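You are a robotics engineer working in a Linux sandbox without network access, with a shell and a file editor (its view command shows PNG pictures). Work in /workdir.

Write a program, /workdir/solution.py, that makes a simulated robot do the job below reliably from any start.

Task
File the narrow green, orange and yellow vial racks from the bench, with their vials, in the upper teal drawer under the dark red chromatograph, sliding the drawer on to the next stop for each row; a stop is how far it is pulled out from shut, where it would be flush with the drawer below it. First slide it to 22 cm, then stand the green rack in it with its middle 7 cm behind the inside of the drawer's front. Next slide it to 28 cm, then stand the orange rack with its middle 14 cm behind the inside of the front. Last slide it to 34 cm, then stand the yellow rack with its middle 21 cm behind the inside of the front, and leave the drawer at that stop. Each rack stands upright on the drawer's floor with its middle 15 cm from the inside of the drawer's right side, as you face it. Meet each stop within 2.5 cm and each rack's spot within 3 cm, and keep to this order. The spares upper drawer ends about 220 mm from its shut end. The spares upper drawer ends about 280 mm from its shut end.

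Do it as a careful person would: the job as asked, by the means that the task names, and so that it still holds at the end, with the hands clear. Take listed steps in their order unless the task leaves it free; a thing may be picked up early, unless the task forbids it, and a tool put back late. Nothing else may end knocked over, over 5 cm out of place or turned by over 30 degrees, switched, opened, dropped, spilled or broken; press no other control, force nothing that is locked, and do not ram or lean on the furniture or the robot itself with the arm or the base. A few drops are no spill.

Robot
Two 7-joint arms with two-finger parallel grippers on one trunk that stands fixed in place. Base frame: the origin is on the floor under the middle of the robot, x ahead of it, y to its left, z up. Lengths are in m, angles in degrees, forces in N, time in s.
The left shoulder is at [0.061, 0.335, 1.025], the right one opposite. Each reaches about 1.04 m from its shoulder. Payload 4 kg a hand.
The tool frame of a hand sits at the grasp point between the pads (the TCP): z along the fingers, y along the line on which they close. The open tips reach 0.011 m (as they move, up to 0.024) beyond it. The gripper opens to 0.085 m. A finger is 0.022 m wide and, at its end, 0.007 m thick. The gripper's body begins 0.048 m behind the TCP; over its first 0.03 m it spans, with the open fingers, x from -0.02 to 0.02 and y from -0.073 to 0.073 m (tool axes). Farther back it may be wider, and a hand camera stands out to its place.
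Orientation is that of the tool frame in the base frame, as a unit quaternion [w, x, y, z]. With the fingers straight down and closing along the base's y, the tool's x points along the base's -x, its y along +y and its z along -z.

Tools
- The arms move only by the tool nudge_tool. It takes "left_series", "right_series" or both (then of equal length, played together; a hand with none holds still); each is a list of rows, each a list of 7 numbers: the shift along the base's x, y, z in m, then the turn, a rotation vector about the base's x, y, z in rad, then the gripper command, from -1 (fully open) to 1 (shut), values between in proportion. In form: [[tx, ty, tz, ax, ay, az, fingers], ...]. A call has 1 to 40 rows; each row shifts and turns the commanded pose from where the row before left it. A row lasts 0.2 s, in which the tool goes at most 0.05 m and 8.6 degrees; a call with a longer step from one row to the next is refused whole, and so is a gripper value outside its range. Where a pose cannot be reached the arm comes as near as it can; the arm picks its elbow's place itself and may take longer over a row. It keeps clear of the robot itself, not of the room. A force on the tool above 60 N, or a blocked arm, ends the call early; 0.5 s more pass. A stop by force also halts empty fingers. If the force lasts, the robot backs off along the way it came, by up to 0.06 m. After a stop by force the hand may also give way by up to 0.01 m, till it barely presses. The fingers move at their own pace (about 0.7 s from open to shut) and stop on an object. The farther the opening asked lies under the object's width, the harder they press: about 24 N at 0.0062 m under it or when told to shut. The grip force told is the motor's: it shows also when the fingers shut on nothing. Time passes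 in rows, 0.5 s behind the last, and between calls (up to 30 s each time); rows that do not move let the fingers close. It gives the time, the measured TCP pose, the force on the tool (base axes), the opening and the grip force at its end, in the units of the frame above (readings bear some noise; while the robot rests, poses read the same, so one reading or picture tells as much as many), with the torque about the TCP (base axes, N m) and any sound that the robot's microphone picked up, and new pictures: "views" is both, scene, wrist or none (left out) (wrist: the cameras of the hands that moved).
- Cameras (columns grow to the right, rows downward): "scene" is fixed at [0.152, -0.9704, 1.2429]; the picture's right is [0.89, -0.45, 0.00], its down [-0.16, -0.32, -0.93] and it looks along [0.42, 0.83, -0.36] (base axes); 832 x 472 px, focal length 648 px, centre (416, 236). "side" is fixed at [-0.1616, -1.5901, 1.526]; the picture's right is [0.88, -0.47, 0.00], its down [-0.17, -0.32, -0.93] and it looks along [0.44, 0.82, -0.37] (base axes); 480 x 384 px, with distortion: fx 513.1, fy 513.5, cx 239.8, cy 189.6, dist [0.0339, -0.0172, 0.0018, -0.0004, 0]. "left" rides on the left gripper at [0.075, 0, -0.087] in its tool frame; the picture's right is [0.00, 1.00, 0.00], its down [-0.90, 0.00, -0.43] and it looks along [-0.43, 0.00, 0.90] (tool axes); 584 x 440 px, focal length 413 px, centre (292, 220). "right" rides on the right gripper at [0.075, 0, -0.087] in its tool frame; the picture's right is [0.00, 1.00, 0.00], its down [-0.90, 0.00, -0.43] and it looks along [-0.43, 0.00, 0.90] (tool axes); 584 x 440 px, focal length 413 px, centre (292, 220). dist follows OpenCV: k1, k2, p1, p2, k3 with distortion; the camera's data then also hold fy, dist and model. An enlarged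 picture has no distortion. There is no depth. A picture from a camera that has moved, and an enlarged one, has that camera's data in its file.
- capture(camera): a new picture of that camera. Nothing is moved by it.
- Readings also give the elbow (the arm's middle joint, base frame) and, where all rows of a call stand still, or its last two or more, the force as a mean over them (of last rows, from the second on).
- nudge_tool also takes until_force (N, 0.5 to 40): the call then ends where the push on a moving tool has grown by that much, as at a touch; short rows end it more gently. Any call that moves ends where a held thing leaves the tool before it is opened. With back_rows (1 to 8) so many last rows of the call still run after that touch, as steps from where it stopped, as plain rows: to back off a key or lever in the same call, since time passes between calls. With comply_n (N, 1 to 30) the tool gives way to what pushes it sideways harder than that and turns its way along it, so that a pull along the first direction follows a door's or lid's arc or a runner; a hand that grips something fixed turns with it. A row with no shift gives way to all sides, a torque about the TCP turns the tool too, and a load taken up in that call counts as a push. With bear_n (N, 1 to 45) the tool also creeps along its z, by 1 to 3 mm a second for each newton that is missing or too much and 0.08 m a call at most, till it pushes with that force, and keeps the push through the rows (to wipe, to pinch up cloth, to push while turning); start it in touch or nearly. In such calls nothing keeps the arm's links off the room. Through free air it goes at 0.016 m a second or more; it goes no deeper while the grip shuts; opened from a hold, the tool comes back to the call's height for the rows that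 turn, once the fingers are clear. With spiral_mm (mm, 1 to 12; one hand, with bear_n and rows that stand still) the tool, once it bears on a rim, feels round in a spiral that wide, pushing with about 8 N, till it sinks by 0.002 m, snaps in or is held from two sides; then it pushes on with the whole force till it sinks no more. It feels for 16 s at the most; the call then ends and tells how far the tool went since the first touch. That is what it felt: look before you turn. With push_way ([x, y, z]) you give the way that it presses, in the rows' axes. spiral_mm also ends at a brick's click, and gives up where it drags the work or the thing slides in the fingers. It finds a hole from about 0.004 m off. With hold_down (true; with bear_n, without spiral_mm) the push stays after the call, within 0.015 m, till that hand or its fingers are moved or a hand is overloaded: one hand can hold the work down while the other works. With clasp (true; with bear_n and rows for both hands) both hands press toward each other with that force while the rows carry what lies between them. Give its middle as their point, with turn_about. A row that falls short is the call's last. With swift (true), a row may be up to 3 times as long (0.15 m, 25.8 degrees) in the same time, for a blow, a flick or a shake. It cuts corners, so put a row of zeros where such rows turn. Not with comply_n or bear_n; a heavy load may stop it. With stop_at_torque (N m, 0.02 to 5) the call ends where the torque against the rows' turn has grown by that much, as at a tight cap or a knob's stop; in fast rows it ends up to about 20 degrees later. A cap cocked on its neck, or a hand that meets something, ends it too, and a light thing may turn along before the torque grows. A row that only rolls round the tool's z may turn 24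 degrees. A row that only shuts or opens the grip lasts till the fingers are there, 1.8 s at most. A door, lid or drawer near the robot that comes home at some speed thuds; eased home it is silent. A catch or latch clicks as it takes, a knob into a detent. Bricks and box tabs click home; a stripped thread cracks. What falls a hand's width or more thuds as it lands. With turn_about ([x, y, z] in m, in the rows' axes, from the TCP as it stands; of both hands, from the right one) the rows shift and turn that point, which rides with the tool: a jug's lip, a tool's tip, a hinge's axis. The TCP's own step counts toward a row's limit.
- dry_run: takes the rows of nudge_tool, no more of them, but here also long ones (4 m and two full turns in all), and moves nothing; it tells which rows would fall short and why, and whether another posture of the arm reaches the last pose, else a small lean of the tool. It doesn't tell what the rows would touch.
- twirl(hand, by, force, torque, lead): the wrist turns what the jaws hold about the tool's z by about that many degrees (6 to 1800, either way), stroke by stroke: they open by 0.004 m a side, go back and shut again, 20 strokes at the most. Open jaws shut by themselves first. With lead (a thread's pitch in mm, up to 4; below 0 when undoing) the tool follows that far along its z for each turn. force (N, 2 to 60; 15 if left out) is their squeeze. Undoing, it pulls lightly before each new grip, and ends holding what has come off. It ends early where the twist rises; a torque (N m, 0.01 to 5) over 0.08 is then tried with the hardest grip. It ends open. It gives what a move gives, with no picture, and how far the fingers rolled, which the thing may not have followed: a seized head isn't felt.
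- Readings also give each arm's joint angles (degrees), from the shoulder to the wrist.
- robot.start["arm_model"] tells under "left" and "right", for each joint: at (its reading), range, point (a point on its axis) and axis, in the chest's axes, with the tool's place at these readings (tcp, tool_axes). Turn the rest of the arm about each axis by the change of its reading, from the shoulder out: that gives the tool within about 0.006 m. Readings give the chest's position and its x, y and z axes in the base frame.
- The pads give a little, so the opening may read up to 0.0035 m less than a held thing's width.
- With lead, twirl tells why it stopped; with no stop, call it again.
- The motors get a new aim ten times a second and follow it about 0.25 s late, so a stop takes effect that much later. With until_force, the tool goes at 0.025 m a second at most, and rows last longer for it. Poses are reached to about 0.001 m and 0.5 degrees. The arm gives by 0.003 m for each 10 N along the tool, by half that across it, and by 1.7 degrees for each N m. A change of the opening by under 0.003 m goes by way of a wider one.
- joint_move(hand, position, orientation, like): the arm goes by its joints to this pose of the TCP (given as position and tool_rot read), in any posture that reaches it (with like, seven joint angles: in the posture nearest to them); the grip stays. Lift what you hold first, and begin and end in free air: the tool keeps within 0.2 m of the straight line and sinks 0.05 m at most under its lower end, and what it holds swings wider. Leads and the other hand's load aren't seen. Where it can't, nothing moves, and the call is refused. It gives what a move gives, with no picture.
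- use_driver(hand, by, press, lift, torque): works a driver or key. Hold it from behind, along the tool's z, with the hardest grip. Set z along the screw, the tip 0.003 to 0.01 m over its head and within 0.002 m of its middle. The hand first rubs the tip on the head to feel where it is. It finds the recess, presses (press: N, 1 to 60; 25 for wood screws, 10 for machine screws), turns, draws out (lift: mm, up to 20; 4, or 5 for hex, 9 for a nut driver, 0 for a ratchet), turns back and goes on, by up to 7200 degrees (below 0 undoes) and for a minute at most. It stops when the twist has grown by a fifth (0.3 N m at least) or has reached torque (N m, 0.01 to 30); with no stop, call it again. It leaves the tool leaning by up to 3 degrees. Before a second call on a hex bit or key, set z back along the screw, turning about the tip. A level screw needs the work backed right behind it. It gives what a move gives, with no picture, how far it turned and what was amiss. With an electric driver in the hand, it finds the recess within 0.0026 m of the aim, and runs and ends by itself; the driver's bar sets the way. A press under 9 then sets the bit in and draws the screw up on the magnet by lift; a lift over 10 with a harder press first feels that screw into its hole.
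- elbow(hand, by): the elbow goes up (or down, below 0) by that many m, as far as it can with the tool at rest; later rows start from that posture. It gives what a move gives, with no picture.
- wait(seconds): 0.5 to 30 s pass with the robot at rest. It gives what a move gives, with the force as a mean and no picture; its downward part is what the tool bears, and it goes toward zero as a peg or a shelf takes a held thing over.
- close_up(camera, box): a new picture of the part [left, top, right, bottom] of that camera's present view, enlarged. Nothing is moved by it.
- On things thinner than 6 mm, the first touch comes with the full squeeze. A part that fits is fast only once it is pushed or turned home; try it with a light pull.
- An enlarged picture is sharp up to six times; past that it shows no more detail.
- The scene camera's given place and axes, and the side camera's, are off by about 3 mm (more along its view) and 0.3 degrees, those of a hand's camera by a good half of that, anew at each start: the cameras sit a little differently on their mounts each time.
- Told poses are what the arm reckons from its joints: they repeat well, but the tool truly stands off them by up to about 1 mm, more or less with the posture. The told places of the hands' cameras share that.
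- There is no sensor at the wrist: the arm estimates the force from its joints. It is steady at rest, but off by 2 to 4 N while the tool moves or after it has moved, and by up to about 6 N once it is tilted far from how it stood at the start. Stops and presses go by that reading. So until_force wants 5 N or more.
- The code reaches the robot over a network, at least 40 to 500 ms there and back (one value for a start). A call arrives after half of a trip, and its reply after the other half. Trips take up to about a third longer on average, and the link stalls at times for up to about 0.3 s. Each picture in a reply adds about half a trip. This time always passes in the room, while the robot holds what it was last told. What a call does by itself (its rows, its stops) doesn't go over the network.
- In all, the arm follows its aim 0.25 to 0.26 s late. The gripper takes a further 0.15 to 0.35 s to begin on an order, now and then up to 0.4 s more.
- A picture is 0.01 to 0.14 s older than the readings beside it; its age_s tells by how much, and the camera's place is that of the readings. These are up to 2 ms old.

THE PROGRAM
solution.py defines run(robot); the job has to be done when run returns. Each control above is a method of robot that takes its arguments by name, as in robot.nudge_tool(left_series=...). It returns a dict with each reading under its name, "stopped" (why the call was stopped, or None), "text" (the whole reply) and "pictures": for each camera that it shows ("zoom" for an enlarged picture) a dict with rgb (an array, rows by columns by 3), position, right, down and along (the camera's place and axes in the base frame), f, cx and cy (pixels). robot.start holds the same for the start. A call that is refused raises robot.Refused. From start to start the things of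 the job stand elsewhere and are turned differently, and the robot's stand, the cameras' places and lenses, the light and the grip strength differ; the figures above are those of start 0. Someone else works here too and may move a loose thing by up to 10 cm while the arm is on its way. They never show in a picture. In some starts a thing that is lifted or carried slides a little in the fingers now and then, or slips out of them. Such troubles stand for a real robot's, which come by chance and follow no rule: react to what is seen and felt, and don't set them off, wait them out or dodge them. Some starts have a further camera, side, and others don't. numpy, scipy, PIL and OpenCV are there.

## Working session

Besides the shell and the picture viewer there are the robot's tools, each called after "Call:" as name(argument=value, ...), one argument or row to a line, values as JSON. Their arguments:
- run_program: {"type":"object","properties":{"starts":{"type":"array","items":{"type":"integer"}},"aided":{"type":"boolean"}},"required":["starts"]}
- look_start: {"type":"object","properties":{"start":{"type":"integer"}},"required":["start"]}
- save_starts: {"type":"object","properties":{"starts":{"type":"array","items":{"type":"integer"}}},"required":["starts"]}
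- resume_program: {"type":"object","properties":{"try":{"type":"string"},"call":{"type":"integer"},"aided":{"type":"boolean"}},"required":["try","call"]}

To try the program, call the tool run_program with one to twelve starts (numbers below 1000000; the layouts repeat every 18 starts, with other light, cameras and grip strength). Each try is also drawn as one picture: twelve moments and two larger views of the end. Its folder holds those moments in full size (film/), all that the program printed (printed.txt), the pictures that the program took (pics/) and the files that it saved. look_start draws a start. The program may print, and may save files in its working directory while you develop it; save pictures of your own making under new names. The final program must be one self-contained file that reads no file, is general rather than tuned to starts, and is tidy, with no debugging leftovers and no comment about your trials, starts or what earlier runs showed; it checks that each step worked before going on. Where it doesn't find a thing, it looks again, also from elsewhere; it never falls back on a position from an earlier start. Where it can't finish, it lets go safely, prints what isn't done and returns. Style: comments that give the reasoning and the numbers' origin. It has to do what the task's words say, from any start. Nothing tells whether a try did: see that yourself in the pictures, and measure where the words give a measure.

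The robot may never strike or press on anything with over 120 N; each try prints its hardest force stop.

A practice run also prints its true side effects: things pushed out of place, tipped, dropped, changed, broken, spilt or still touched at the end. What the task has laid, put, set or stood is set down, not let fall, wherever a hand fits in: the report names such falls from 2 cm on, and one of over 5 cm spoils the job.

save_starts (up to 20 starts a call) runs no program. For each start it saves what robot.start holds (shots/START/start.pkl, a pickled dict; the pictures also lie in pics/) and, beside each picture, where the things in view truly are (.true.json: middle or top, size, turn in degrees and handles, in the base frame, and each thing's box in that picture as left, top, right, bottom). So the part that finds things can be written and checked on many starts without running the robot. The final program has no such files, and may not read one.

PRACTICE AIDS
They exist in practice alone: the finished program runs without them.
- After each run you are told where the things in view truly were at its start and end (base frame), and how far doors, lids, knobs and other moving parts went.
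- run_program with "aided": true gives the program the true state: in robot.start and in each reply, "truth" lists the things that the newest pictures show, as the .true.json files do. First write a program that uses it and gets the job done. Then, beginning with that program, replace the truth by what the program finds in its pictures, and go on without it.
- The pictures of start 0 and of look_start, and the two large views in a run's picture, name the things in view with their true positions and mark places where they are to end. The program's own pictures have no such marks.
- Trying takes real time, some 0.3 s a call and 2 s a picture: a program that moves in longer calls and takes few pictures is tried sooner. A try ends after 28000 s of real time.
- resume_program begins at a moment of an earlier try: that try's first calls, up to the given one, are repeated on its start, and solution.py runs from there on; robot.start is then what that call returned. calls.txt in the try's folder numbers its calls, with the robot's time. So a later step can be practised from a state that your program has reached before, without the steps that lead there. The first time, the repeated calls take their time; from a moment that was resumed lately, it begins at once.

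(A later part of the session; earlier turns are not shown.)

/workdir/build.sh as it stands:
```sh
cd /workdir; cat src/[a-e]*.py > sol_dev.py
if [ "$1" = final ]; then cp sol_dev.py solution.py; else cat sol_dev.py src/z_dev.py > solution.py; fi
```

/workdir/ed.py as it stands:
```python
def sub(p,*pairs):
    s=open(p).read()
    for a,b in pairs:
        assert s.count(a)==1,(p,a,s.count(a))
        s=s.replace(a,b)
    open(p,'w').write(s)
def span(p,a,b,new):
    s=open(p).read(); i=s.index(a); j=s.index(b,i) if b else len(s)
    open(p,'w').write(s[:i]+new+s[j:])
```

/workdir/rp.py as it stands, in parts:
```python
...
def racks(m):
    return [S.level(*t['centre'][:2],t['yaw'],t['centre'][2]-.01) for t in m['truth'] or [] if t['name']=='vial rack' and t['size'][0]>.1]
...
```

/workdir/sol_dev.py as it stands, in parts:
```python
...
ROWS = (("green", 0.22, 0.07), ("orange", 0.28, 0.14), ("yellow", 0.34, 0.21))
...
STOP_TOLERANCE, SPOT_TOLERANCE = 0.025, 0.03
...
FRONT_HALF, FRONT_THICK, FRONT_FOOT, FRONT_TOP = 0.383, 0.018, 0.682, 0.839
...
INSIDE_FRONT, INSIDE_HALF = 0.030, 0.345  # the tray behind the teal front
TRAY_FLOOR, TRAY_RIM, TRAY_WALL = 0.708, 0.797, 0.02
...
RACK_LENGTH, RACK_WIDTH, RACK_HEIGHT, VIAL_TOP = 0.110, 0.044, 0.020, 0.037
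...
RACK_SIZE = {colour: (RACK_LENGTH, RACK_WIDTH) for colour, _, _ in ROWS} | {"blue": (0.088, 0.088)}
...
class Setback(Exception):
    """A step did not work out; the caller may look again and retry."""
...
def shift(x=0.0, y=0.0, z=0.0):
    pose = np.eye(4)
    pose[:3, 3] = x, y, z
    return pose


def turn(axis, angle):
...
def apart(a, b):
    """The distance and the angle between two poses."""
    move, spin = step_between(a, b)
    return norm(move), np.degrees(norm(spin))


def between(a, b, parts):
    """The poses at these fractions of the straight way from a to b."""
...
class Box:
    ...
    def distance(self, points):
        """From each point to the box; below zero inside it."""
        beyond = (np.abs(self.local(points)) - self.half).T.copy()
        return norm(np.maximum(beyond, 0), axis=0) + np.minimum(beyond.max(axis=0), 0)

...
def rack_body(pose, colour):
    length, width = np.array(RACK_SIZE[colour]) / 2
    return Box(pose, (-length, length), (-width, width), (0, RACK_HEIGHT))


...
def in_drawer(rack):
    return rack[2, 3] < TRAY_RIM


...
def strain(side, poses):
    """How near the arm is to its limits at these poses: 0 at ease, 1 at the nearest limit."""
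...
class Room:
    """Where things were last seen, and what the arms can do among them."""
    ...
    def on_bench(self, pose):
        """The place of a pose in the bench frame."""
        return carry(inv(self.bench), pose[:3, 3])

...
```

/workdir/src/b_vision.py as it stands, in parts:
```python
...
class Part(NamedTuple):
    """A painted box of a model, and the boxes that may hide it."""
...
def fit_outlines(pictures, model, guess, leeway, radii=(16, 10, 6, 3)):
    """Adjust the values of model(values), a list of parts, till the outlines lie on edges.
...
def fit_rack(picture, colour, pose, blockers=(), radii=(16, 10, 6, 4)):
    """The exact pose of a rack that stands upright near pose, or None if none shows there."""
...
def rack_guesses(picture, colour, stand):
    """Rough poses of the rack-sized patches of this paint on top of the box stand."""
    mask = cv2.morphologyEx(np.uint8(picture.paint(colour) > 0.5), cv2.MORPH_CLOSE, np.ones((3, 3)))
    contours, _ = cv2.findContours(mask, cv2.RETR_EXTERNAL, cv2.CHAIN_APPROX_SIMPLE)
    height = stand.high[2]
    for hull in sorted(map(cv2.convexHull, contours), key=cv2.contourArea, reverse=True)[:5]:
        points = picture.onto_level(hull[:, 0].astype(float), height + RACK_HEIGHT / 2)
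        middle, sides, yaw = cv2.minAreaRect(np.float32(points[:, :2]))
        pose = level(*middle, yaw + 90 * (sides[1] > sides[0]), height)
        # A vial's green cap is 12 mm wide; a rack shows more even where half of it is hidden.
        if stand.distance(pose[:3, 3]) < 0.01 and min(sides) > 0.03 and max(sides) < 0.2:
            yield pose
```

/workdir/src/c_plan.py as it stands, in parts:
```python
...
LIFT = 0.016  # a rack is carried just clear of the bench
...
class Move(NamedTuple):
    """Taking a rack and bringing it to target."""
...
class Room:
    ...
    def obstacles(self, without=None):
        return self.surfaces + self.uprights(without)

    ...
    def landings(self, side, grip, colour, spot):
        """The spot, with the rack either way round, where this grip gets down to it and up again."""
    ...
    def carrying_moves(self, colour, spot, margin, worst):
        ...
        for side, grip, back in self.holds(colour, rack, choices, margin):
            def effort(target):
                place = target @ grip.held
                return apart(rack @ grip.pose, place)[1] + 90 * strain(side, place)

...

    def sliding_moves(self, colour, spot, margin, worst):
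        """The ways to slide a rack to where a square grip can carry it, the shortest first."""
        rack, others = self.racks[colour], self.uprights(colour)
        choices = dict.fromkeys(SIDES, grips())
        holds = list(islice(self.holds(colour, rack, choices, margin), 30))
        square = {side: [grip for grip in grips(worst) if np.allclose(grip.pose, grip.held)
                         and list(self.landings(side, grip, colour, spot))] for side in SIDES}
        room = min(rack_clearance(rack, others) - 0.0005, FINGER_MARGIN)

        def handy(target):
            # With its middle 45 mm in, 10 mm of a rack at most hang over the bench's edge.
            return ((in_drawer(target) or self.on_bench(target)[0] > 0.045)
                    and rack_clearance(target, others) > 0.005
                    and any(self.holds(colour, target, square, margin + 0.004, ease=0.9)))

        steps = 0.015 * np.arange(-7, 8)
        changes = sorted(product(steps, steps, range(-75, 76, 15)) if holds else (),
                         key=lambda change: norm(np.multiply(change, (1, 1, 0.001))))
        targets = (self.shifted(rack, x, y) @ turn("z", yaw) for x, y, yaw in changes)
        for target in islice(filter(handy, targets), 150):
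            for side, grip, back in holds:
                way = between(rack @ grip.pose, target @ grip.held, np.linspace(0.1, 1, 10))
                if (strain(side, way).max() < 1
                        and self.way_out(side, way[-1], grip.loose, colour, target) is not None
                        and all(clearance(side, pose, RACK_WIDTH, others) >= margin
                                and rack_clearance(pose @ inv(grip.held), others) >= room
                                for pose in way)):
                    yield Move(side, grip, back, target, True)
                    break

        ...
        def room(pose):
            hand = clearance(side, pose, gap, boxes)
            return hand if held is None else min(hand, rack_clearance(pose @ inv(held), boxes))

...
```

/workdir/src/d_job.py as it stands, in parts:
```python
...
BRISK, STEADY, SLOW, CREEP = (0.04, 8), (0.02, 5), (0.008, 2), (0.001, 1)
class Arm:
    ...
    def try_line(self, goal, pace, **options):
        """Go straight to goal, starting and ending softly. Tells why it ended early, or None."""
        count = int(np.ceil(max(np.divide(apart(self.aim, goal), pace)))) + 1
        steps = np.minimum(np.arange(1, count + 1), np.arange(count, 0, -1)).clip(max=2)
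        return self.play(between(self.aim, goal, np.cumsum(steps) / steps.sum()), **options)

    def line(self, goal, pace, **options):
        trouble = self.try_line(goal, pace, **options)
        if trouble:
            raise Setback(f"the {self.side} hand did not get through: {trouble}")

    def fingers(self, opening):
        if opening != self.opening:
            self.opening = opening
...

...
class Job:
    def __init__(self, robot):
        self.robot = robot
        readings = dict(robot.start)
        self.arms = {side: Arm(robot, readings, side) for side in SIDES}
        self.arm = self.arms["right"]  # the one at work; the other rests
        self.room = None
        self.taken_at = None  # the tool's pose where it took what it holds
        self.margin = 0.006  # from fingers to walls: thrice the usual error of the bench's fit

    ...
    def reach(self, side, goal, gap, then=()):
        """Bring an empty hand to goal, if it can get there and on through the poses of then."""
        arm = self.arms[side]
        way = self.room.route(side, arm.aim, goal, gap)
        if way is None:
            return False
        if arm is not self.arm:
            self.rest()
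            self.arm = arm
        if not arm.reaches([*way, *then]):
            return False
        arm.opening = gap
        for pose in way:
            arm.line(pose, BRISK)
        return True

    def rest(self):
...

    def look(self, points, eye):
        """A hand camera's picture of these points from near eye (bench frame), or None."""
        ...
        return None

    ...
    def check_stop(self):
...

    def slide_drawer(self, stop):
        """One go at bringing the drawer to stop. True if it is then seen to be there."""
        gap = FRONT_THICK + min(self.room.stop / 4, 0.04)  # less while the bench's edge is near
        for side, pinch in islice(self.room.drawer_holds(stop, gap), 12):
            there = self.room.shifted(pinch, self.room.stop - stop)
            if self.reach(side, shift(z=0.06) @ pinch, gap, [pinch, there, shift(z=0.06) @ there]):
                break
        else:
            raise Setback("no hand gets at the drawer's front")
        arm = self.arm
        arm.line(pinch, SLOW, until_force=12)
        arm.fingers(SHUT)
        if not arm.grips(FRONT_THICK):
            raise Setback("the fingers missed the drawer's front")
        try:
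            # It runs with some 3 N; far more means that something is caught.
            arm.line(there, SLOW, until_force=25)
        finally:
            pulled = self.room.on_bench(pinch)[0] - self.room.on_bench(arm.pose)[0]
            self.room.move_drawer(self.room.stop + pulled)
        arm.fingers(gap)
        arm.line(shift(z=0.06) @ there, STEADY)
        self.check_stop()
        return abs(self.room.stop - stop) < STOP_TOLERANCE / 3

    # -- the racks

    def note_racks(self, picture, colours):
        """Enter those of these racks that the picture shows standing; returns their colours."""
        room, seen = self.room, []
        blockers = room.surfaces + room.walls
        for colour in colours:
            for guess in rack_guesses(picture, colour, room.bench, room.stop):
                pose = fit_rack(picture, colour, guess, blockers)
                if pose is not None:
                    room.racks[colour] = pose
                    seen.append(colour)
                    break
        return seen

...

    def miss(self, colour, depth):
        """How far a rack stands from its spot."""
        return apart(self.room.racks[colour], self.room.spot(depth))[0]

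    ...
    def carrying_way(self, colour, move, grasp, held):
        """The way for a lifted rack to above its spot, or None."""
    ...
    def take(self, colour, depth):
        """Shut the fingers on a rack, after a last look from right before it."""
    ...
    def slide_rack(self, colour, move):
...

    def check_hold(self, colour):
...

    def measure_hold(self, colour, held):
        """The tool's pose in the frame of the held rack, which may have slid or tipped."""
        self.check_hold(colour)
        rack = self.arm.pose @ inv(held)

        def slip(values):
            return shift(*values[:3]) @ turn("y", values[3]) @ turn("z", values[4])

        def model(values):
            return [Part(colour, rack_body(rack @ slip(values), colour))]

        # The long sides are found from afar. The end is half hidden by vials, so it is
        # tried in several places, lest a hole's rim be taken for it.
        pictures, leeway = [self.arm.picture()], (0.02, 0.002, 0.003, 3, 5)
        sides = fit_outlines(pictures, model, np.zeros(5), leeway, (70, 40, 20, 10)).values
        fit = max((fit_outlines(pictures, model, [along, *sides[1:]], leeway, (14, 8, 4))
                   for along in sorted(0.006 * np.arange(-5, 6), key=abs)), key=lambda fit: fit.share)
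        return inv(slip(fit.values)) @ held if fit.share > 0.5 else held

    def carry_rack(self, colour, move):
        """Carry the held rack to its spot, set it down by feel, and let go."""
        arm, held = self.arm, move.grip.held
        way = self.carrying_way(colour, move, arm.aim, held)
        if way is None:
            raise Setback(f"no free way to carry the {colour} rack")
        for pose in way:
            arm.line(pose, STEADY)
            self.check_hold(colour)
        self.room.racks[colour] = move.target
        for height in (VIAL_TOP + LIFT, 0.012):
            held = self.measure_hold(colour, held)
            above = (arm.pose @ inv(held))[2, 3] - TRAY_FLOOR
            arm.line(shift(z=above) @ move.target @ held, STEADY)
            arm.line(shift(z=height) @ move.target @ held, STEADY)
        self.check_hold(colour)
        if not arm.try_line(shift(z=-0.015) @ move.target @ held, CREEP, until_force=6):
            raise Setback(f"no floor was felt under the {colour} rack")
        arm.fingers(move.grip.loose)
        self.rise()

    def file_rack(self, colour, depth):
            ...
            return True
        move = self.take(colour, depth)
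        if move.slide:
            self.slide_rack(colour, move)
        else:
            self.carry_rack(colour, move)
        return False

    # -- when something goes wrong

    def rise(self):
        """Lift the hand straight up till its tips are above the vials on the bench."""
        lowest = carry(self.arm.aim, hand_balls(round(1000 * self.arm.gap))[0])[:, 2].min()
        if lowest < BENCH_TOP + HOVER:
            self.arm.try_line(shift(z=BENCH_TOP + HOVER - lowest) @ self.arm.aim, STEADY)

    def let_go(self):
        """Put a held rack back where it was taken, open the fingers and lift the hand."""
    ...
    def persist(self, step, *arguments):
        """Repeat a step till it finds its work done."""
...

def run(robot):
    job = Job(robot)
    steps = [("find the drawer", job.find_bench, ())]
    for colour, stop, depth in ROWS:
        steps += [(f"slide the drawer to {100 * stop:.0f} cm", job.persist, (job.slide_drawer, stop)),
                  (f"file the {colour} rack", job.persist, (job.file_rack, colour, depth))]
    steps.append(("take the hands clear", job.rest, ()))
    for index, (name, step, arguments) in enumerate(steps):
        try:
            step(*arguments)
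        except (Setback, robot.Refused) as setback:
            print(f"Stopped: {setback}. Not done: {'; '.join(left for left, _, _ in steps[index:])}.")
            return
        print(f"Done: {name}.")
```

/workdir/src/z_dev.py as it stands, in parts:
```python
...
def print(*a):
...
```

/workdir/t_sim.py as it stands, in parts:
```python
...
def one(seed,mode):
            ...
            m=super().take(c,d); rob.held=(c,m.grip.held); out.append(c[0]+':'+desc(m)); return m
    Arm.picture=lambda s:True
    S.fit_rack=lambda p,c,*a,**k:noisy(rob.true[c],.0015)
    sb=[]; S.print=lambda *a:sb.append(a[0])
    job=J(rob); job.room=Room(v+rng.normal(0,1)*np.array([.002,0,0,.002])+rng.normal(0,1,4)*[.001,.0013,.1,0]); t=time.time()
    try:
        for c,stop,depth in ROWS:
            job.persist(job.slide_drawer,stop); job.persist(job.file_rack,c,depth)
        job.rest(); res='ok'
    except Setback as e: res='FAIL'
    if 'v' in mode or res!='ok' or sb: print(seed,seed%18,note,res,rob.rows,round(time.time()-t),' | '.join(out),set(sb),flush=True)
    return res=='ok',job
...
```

```bash
cd /workdir && export OPENBLAS_NUM_THREADS=1 && grep -B1 -h "hold" runs/009_start31/log.txt | cut -c1-160 | grep -v '^--' | sed -n '3,4p;7,8p;11,12p'; sh build.sh; python3 - <<'E'
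import t_sim, sol_dev as S
from sol_dev import *
np.set_printoptions(precision=3,suppress=True)
orig=S.Room.route
def route(self,side,a,b,gap,colour=None,held=None):
    r=orig(self,side,a,b,gap,colour,held)
    if held is not None and colour=='orange':
        P=between(a,b,np.linspace(0,1,30))
        print('route',r and len(r),side,self.on_bench(a),self.on_bench(b),apart(a,b),strain(side,a),strain(side,b),strain(side,P).max())
    return r
S.Room.route=route
t_sim.one(46,'v')
E
```

```text
50 PIC right [0.2138, ([0.543, -0.258, 0.77], -90.0, 1), ([0.73, -0.34, 0.885], -90.0, 0), ([0.73, -0.48, 0.885], -90.0, 0)]
   hold [ 0.5434 -0.256   0.7614] 89.9 0.2 change [0.0007 0.053 ]
84 PIC right [0.2767, ([0.48, -0.258, 0.718], -90.0, 0), ([0.549, -0.255, 0.769], -89.0, 4), ([0.73, -0.48, 0.885], -90.0, 0)]
   hold [ 0.5492 -0.2548  0.7603] 90.2 0.9 change [0.0003 0.0569]
118 PIC right [0.3351, ([0.422, -0.258, 0.718], -90.0, 0), ([0.491, -0.254, 0.718], -89.0, 0), ([0.561, -0.257, 0.768], -90.0, 0)]
   hold [ 0.5615 -0.256   0.7602] 89.8 0.3 change [0.0011 0.0607]
route 1 right [ 0.078 -0.285  0.921] [ 0.078 -0.265  0.921] (np.float64(0.019545009651044557), np.float64(0.0)) 0.2651342695675498 0.30359073751919663 0.30359073751919663
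route 1 right [ 0.078 -0.265  0.921] [-0.103 -0.19   0.921] (np.float64(0.1962920736710357), np.float64(179.53035612141653)) 0.30359073751919663 0.7813684857595055 0.7813684857595055
route 1 right [ 0.078 -0.282  0.921] [ 0.078 -0.265  0.921] (np.float64(0.017065420328243326), np.float64(0.0)) 0.3028285822020683 0.33656389611548143 0.33656389611548143
route None right [ 0.078 -0.265  0.921] [-0.103 -0.19   0.921] (np.float64(0.19624072170248985), np.float64(179.106683644852)) 0.33656389611548143 0.7813684857595055 1.4758274393558506
route None right [ 0.078 -0.282  0.921] [-0.103 -0.19   0.921] (np.float64(0.20336146513998263), np.float64(179.106683644852)) 0.3028285822020683 0.7813684857595055 1.478272175533392
route 1 right [ 0.074 -0.28   0.917] [ 0.074 -0.265  0.917] (np.float64(0.015021712476246906), np.float64(0.0)) 0.2699729208702522 0.31824304188608726 0.31824304188608726
route 1 right [ 0.074 -0.265  0.917] [-0.105 -0.197  0.917] (np.float64(0.19106081461998212), np.float64(9.55398156787036)) 0.31824304188608726 0.0 0.31824304188608726
route 1 right [ 0.075 -0.279  0.917] [ 0.075 -0.265  0.917] (np.float64(0.014022853939293204), np.float64(0.0)) 0.3029281840220227 0.3478577272806463 0.3478577272806463
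route 1 right [ 0.075 -0.265  0.917] [-0.105 -0.197  0.917] (np.float64(0.1924999520954208), np.float64(8.661358425351537)) 0.3478577272806463 0.0 0.3478577272806463
46 10  ok 690 4 g:l SLIDE c1.33 p50 r-0 s0 a-24 | g:l  c0.56 p40 r-0 s10 a-0 | o:r  c0.22 p-20 r4 s0 a0 | o:r  c0.25 p-10 r4 s10 a0 | y:r  c0.11 p0 r4 s0 a-0 {'Setback: no free way to carry the orange rack.'}
```

```bash
cd /workdir && export OPENBLAS_NUM_THREADS=1 && python3 - <<'E'
from ed import *
span('src/c_plan.py','            def effort(target):','    def sliding_moves','''            turns = [(apart(rack @ grip.pose, target @ grip.held)[1], target)
                     for target in self.landings(side, grip, colour, spot)]
            for angle, target in sorted(turns, key=lambda entry: entry[0]):
                if angle < 160:  # a half turn might go either way round
                    yield Move(side, grip, back, target, False)

''')
span('src/d_job.py','    def slide_drawer(self, stop):','        gap = FRONT_THICK','''    def slide_drawer(self, stop):
        """Look at the drawer; True if it stands at stop, else one go at sliding it there."""
        self.check_stop()
        if abs(self.room.stop - stop) < STOP_TOLERANCE / 2:
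            return True
''')
sub('src/d_job.py',('''        self.check_stop()
        return abs(self.room.stop - stop) < STOP_TOLERANCE / 3
''','''        return False
'''))
span('src/d_job.py','    def note_racks(','    def miss(','''    def note_racks(self, picture, stand):
        """Enter the racks that the picture shows upright on this surface; returns their colours."""
        seen = []
        for colour in RACK_SIZE:
            fits = (fit_rack(picture, colour, guess, self.room.obstacles(colour))
                    for guess in rack_guesses(picture, colour, stand))
            pose = next((pose for pose in fits if pose is not None), None)
            if pose is not None:
                self.room.racks[colour] = pose
                seen.append(colour)
        return seen

    def find_rack(self, colour):
        """Look for a rack on the bench and in the drawer, first where it was last."""
        top, floor = self.room.surfaces
        inside = (INSIDE_FRONT + 0.04 - self.room.stop, -0.06)
        # Each view: the surface, the x and y of a patch of it, and the camera's x and z.
        bench = [(top, (0.01, 0.25), (-0.5, -0.1), 0.0, 1.25),
                 (top, (0.01, 0.3), (-0.7, -0.35), -0.05, 1.28),
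                 (top, (0.0, 0.3), (-0.3, -0.09), -0.1, 1.28)]
        drawer = [(floor, inside, (-0.28, -0.1), np.mean(inside), 1.1),
                  (floor, (-0.1, 0.0), (-0.33, 0.05), -0.18, 1.15),
                  (floor, (inside[0] - 0.03, inside[0] + 0.06), (-0.33, -0.05), inside[0], 1.1)]
        last = self.room.racks.get(colour)
        views = drawer + bench if last is not None and in_drawer(last) else bench + drawer
        for stand, xs, ys, x, z in views:
            picture = self.look(list(product(xs, ys, [stand.high[2] + 0.005])), (x, np.mean(ys), z))
            if picture and colour in self.note_racks(picture, stand):
                return
        raise Setback(f"the {colour} rack was not seen standing anywhere")

''')
span('src/d_job.py','    def measure_hold(','    # -- when something goes wrong','''    def measure_hold(self, colour, held):
        """The tool's pose in the frame of the held rack, which may have sunk or turned."""
        self.check_hold(colour)
        rack = self.arm.pose @ inv(held)

        def slip(values):
            return shift(0, *values[1:3]) @ turn("y", values[3]) @ turn("z", values[4])

        # The slide along the rack is fitted but not trusted, as vials half hide its end.
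        # A few mm of it don't matter, and the look after setting down would show more.
        def model(values):
            return [Part(colour, rack_body(rack @ slip(values) @ shift(values[0]), colour))]

        fit = fit_outlines([self.arm.picture()], model, np.zeros(5), (0.02, 0.002, 0.003, 3, 5),
                           (70, 40, 20, 10, 5))
        return inv(slip(fit.values)) @ held if fit.share > 0.5 else held

    def carry_rack(self, colour, move):
        """Carry the held rack to its spot, set it down by feel, and let go."""
        arm, held = self.arm, move.grip.held
        way = self.carrying_way(colour, move, arm.aim, held)
        if way is None:
            raise Setback(f"no free way to carry the {colour} rack")
        for pose in way:
            arm.line(pose, STEADY)
            self.check_hold(colour)
        self.room.racks[colour] = move.target
        # Down to just over the vials of the other rows, then warily in beside them.
        for height, options in ((VIAL_TOP + LIFT, {}), (0.012, {"until_force": 10})):
            held = self.measure_hold(colour, held)
            above = (arm.pose @ inv(held))[2, 3] - TRAY_FLOOR
            arm.line(shift(z=above) @ move.target @ held, STEADY)
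            arm.line(shift(z=height) @ move.target @ held, STEADY, **options)
        self.check_hold(colour)
        if not arm.try_line(shift(z=-0.015) @ move.target @ held, CREEP, until_force=6):
            raise Setback(f"no floor was felt under the {colour} rack")
        self.set_down.add(colour)
        arm.fingers(move.grip.loose)
        self.rise()

    def file_rack(self, colour, depth):
        """Look for a rack; True if it has been stood at its spot, else one go at doing so."""
        self.find_rack(colour)
        # The tolerance is cut by the error of a look from 40 cm.
        if colour in self.set_down and self.miss(colour, depth) < SPOT_TOLERANCE - 0.008:
            return True
        self.set_down.discard(colour)
        move = self.take(colour, depth)
        if move.slide:
            self.slide_rack(colour, move)
        else:
            self.carry_rack(colour, move)
        return False

''')
sub('src/d_job.py',('''        self.margin = 0.006 ''','''        self.set_down = set()  # the racks that a hand, not a slip, has put in the drawer
        self.margin = 0.006 '''))
span('src/d_job.py','def run(robot):',None,'''def run(robot):
    job = Job(robot)
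    steps = [("find the drawer", job.find_bench, ())]
    for colour, stop, depth in ROWS:
        steps += [(f"slide the drawer to {100 * stop:.0f} cm", job.persist, (job.slide_drawer, stop)),
                  (f"file the {colour} rack", job.persist, (job.file_rack, colour, depth))]
    steps += [("check it all once more", job.review, ()), ("take the hands clear", job.rest, ())]
    for index, (name, step, arguments) in enumerate(steps):
        try:
            step(*arguments)
        except (Setback, robot.Refused) as setback:
            print(f"Stopped: {setback}. Not done: {'; '.join(left for left, _, _ in steps[index:])}.")
            return
        print(f"Done: {name}.")
''')
sub('src/d_job.py',('''    # -- when something goes wrong
''','''    def review(self):
        """See that the later steps have left the earlier work as it was, and mend it if not."""
        for colour, _, depth in ROWS[:-1]:
            self.persist(self.file_rack, colour, depth)
        self.persist(self.slide_drawer, ROWS[-1][1])

    # -- when something goes wrong
'''))
sub('src/b_vision.py',('''        if stand.distance(pose[:3, 3]) < 0.01 and min(sides) > 0.03 and max(sides) < 0.2:
''','''        if (min(sides) > 0.03 and max(sides) < 0.2 and stand.distance(pose[:3, 3]) < 0.01
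                and norm(picture.eye[:2] - middle) < 0.5):
'''))
sub('t_sim.py',("job.rest(); res","job.review(); job.rest(); res"))
E
sh build.sh; (timeout 560 python3 t_sim.py n 0 54 > /tmp/a.txt 2>&1 & timeout 560 python3 t_sim.py m 100 140 > /tmp/b.txt 2>&1; wait); cat /tmp/a.txt /tmp/b.txt | cut -c1-300
```

```text
54 of 54
101 11  green[ 0.074 -0.14 ]-20 FAIL 201 107  {'Setback: no hand gets at the green rack.'}
39 of 40
```

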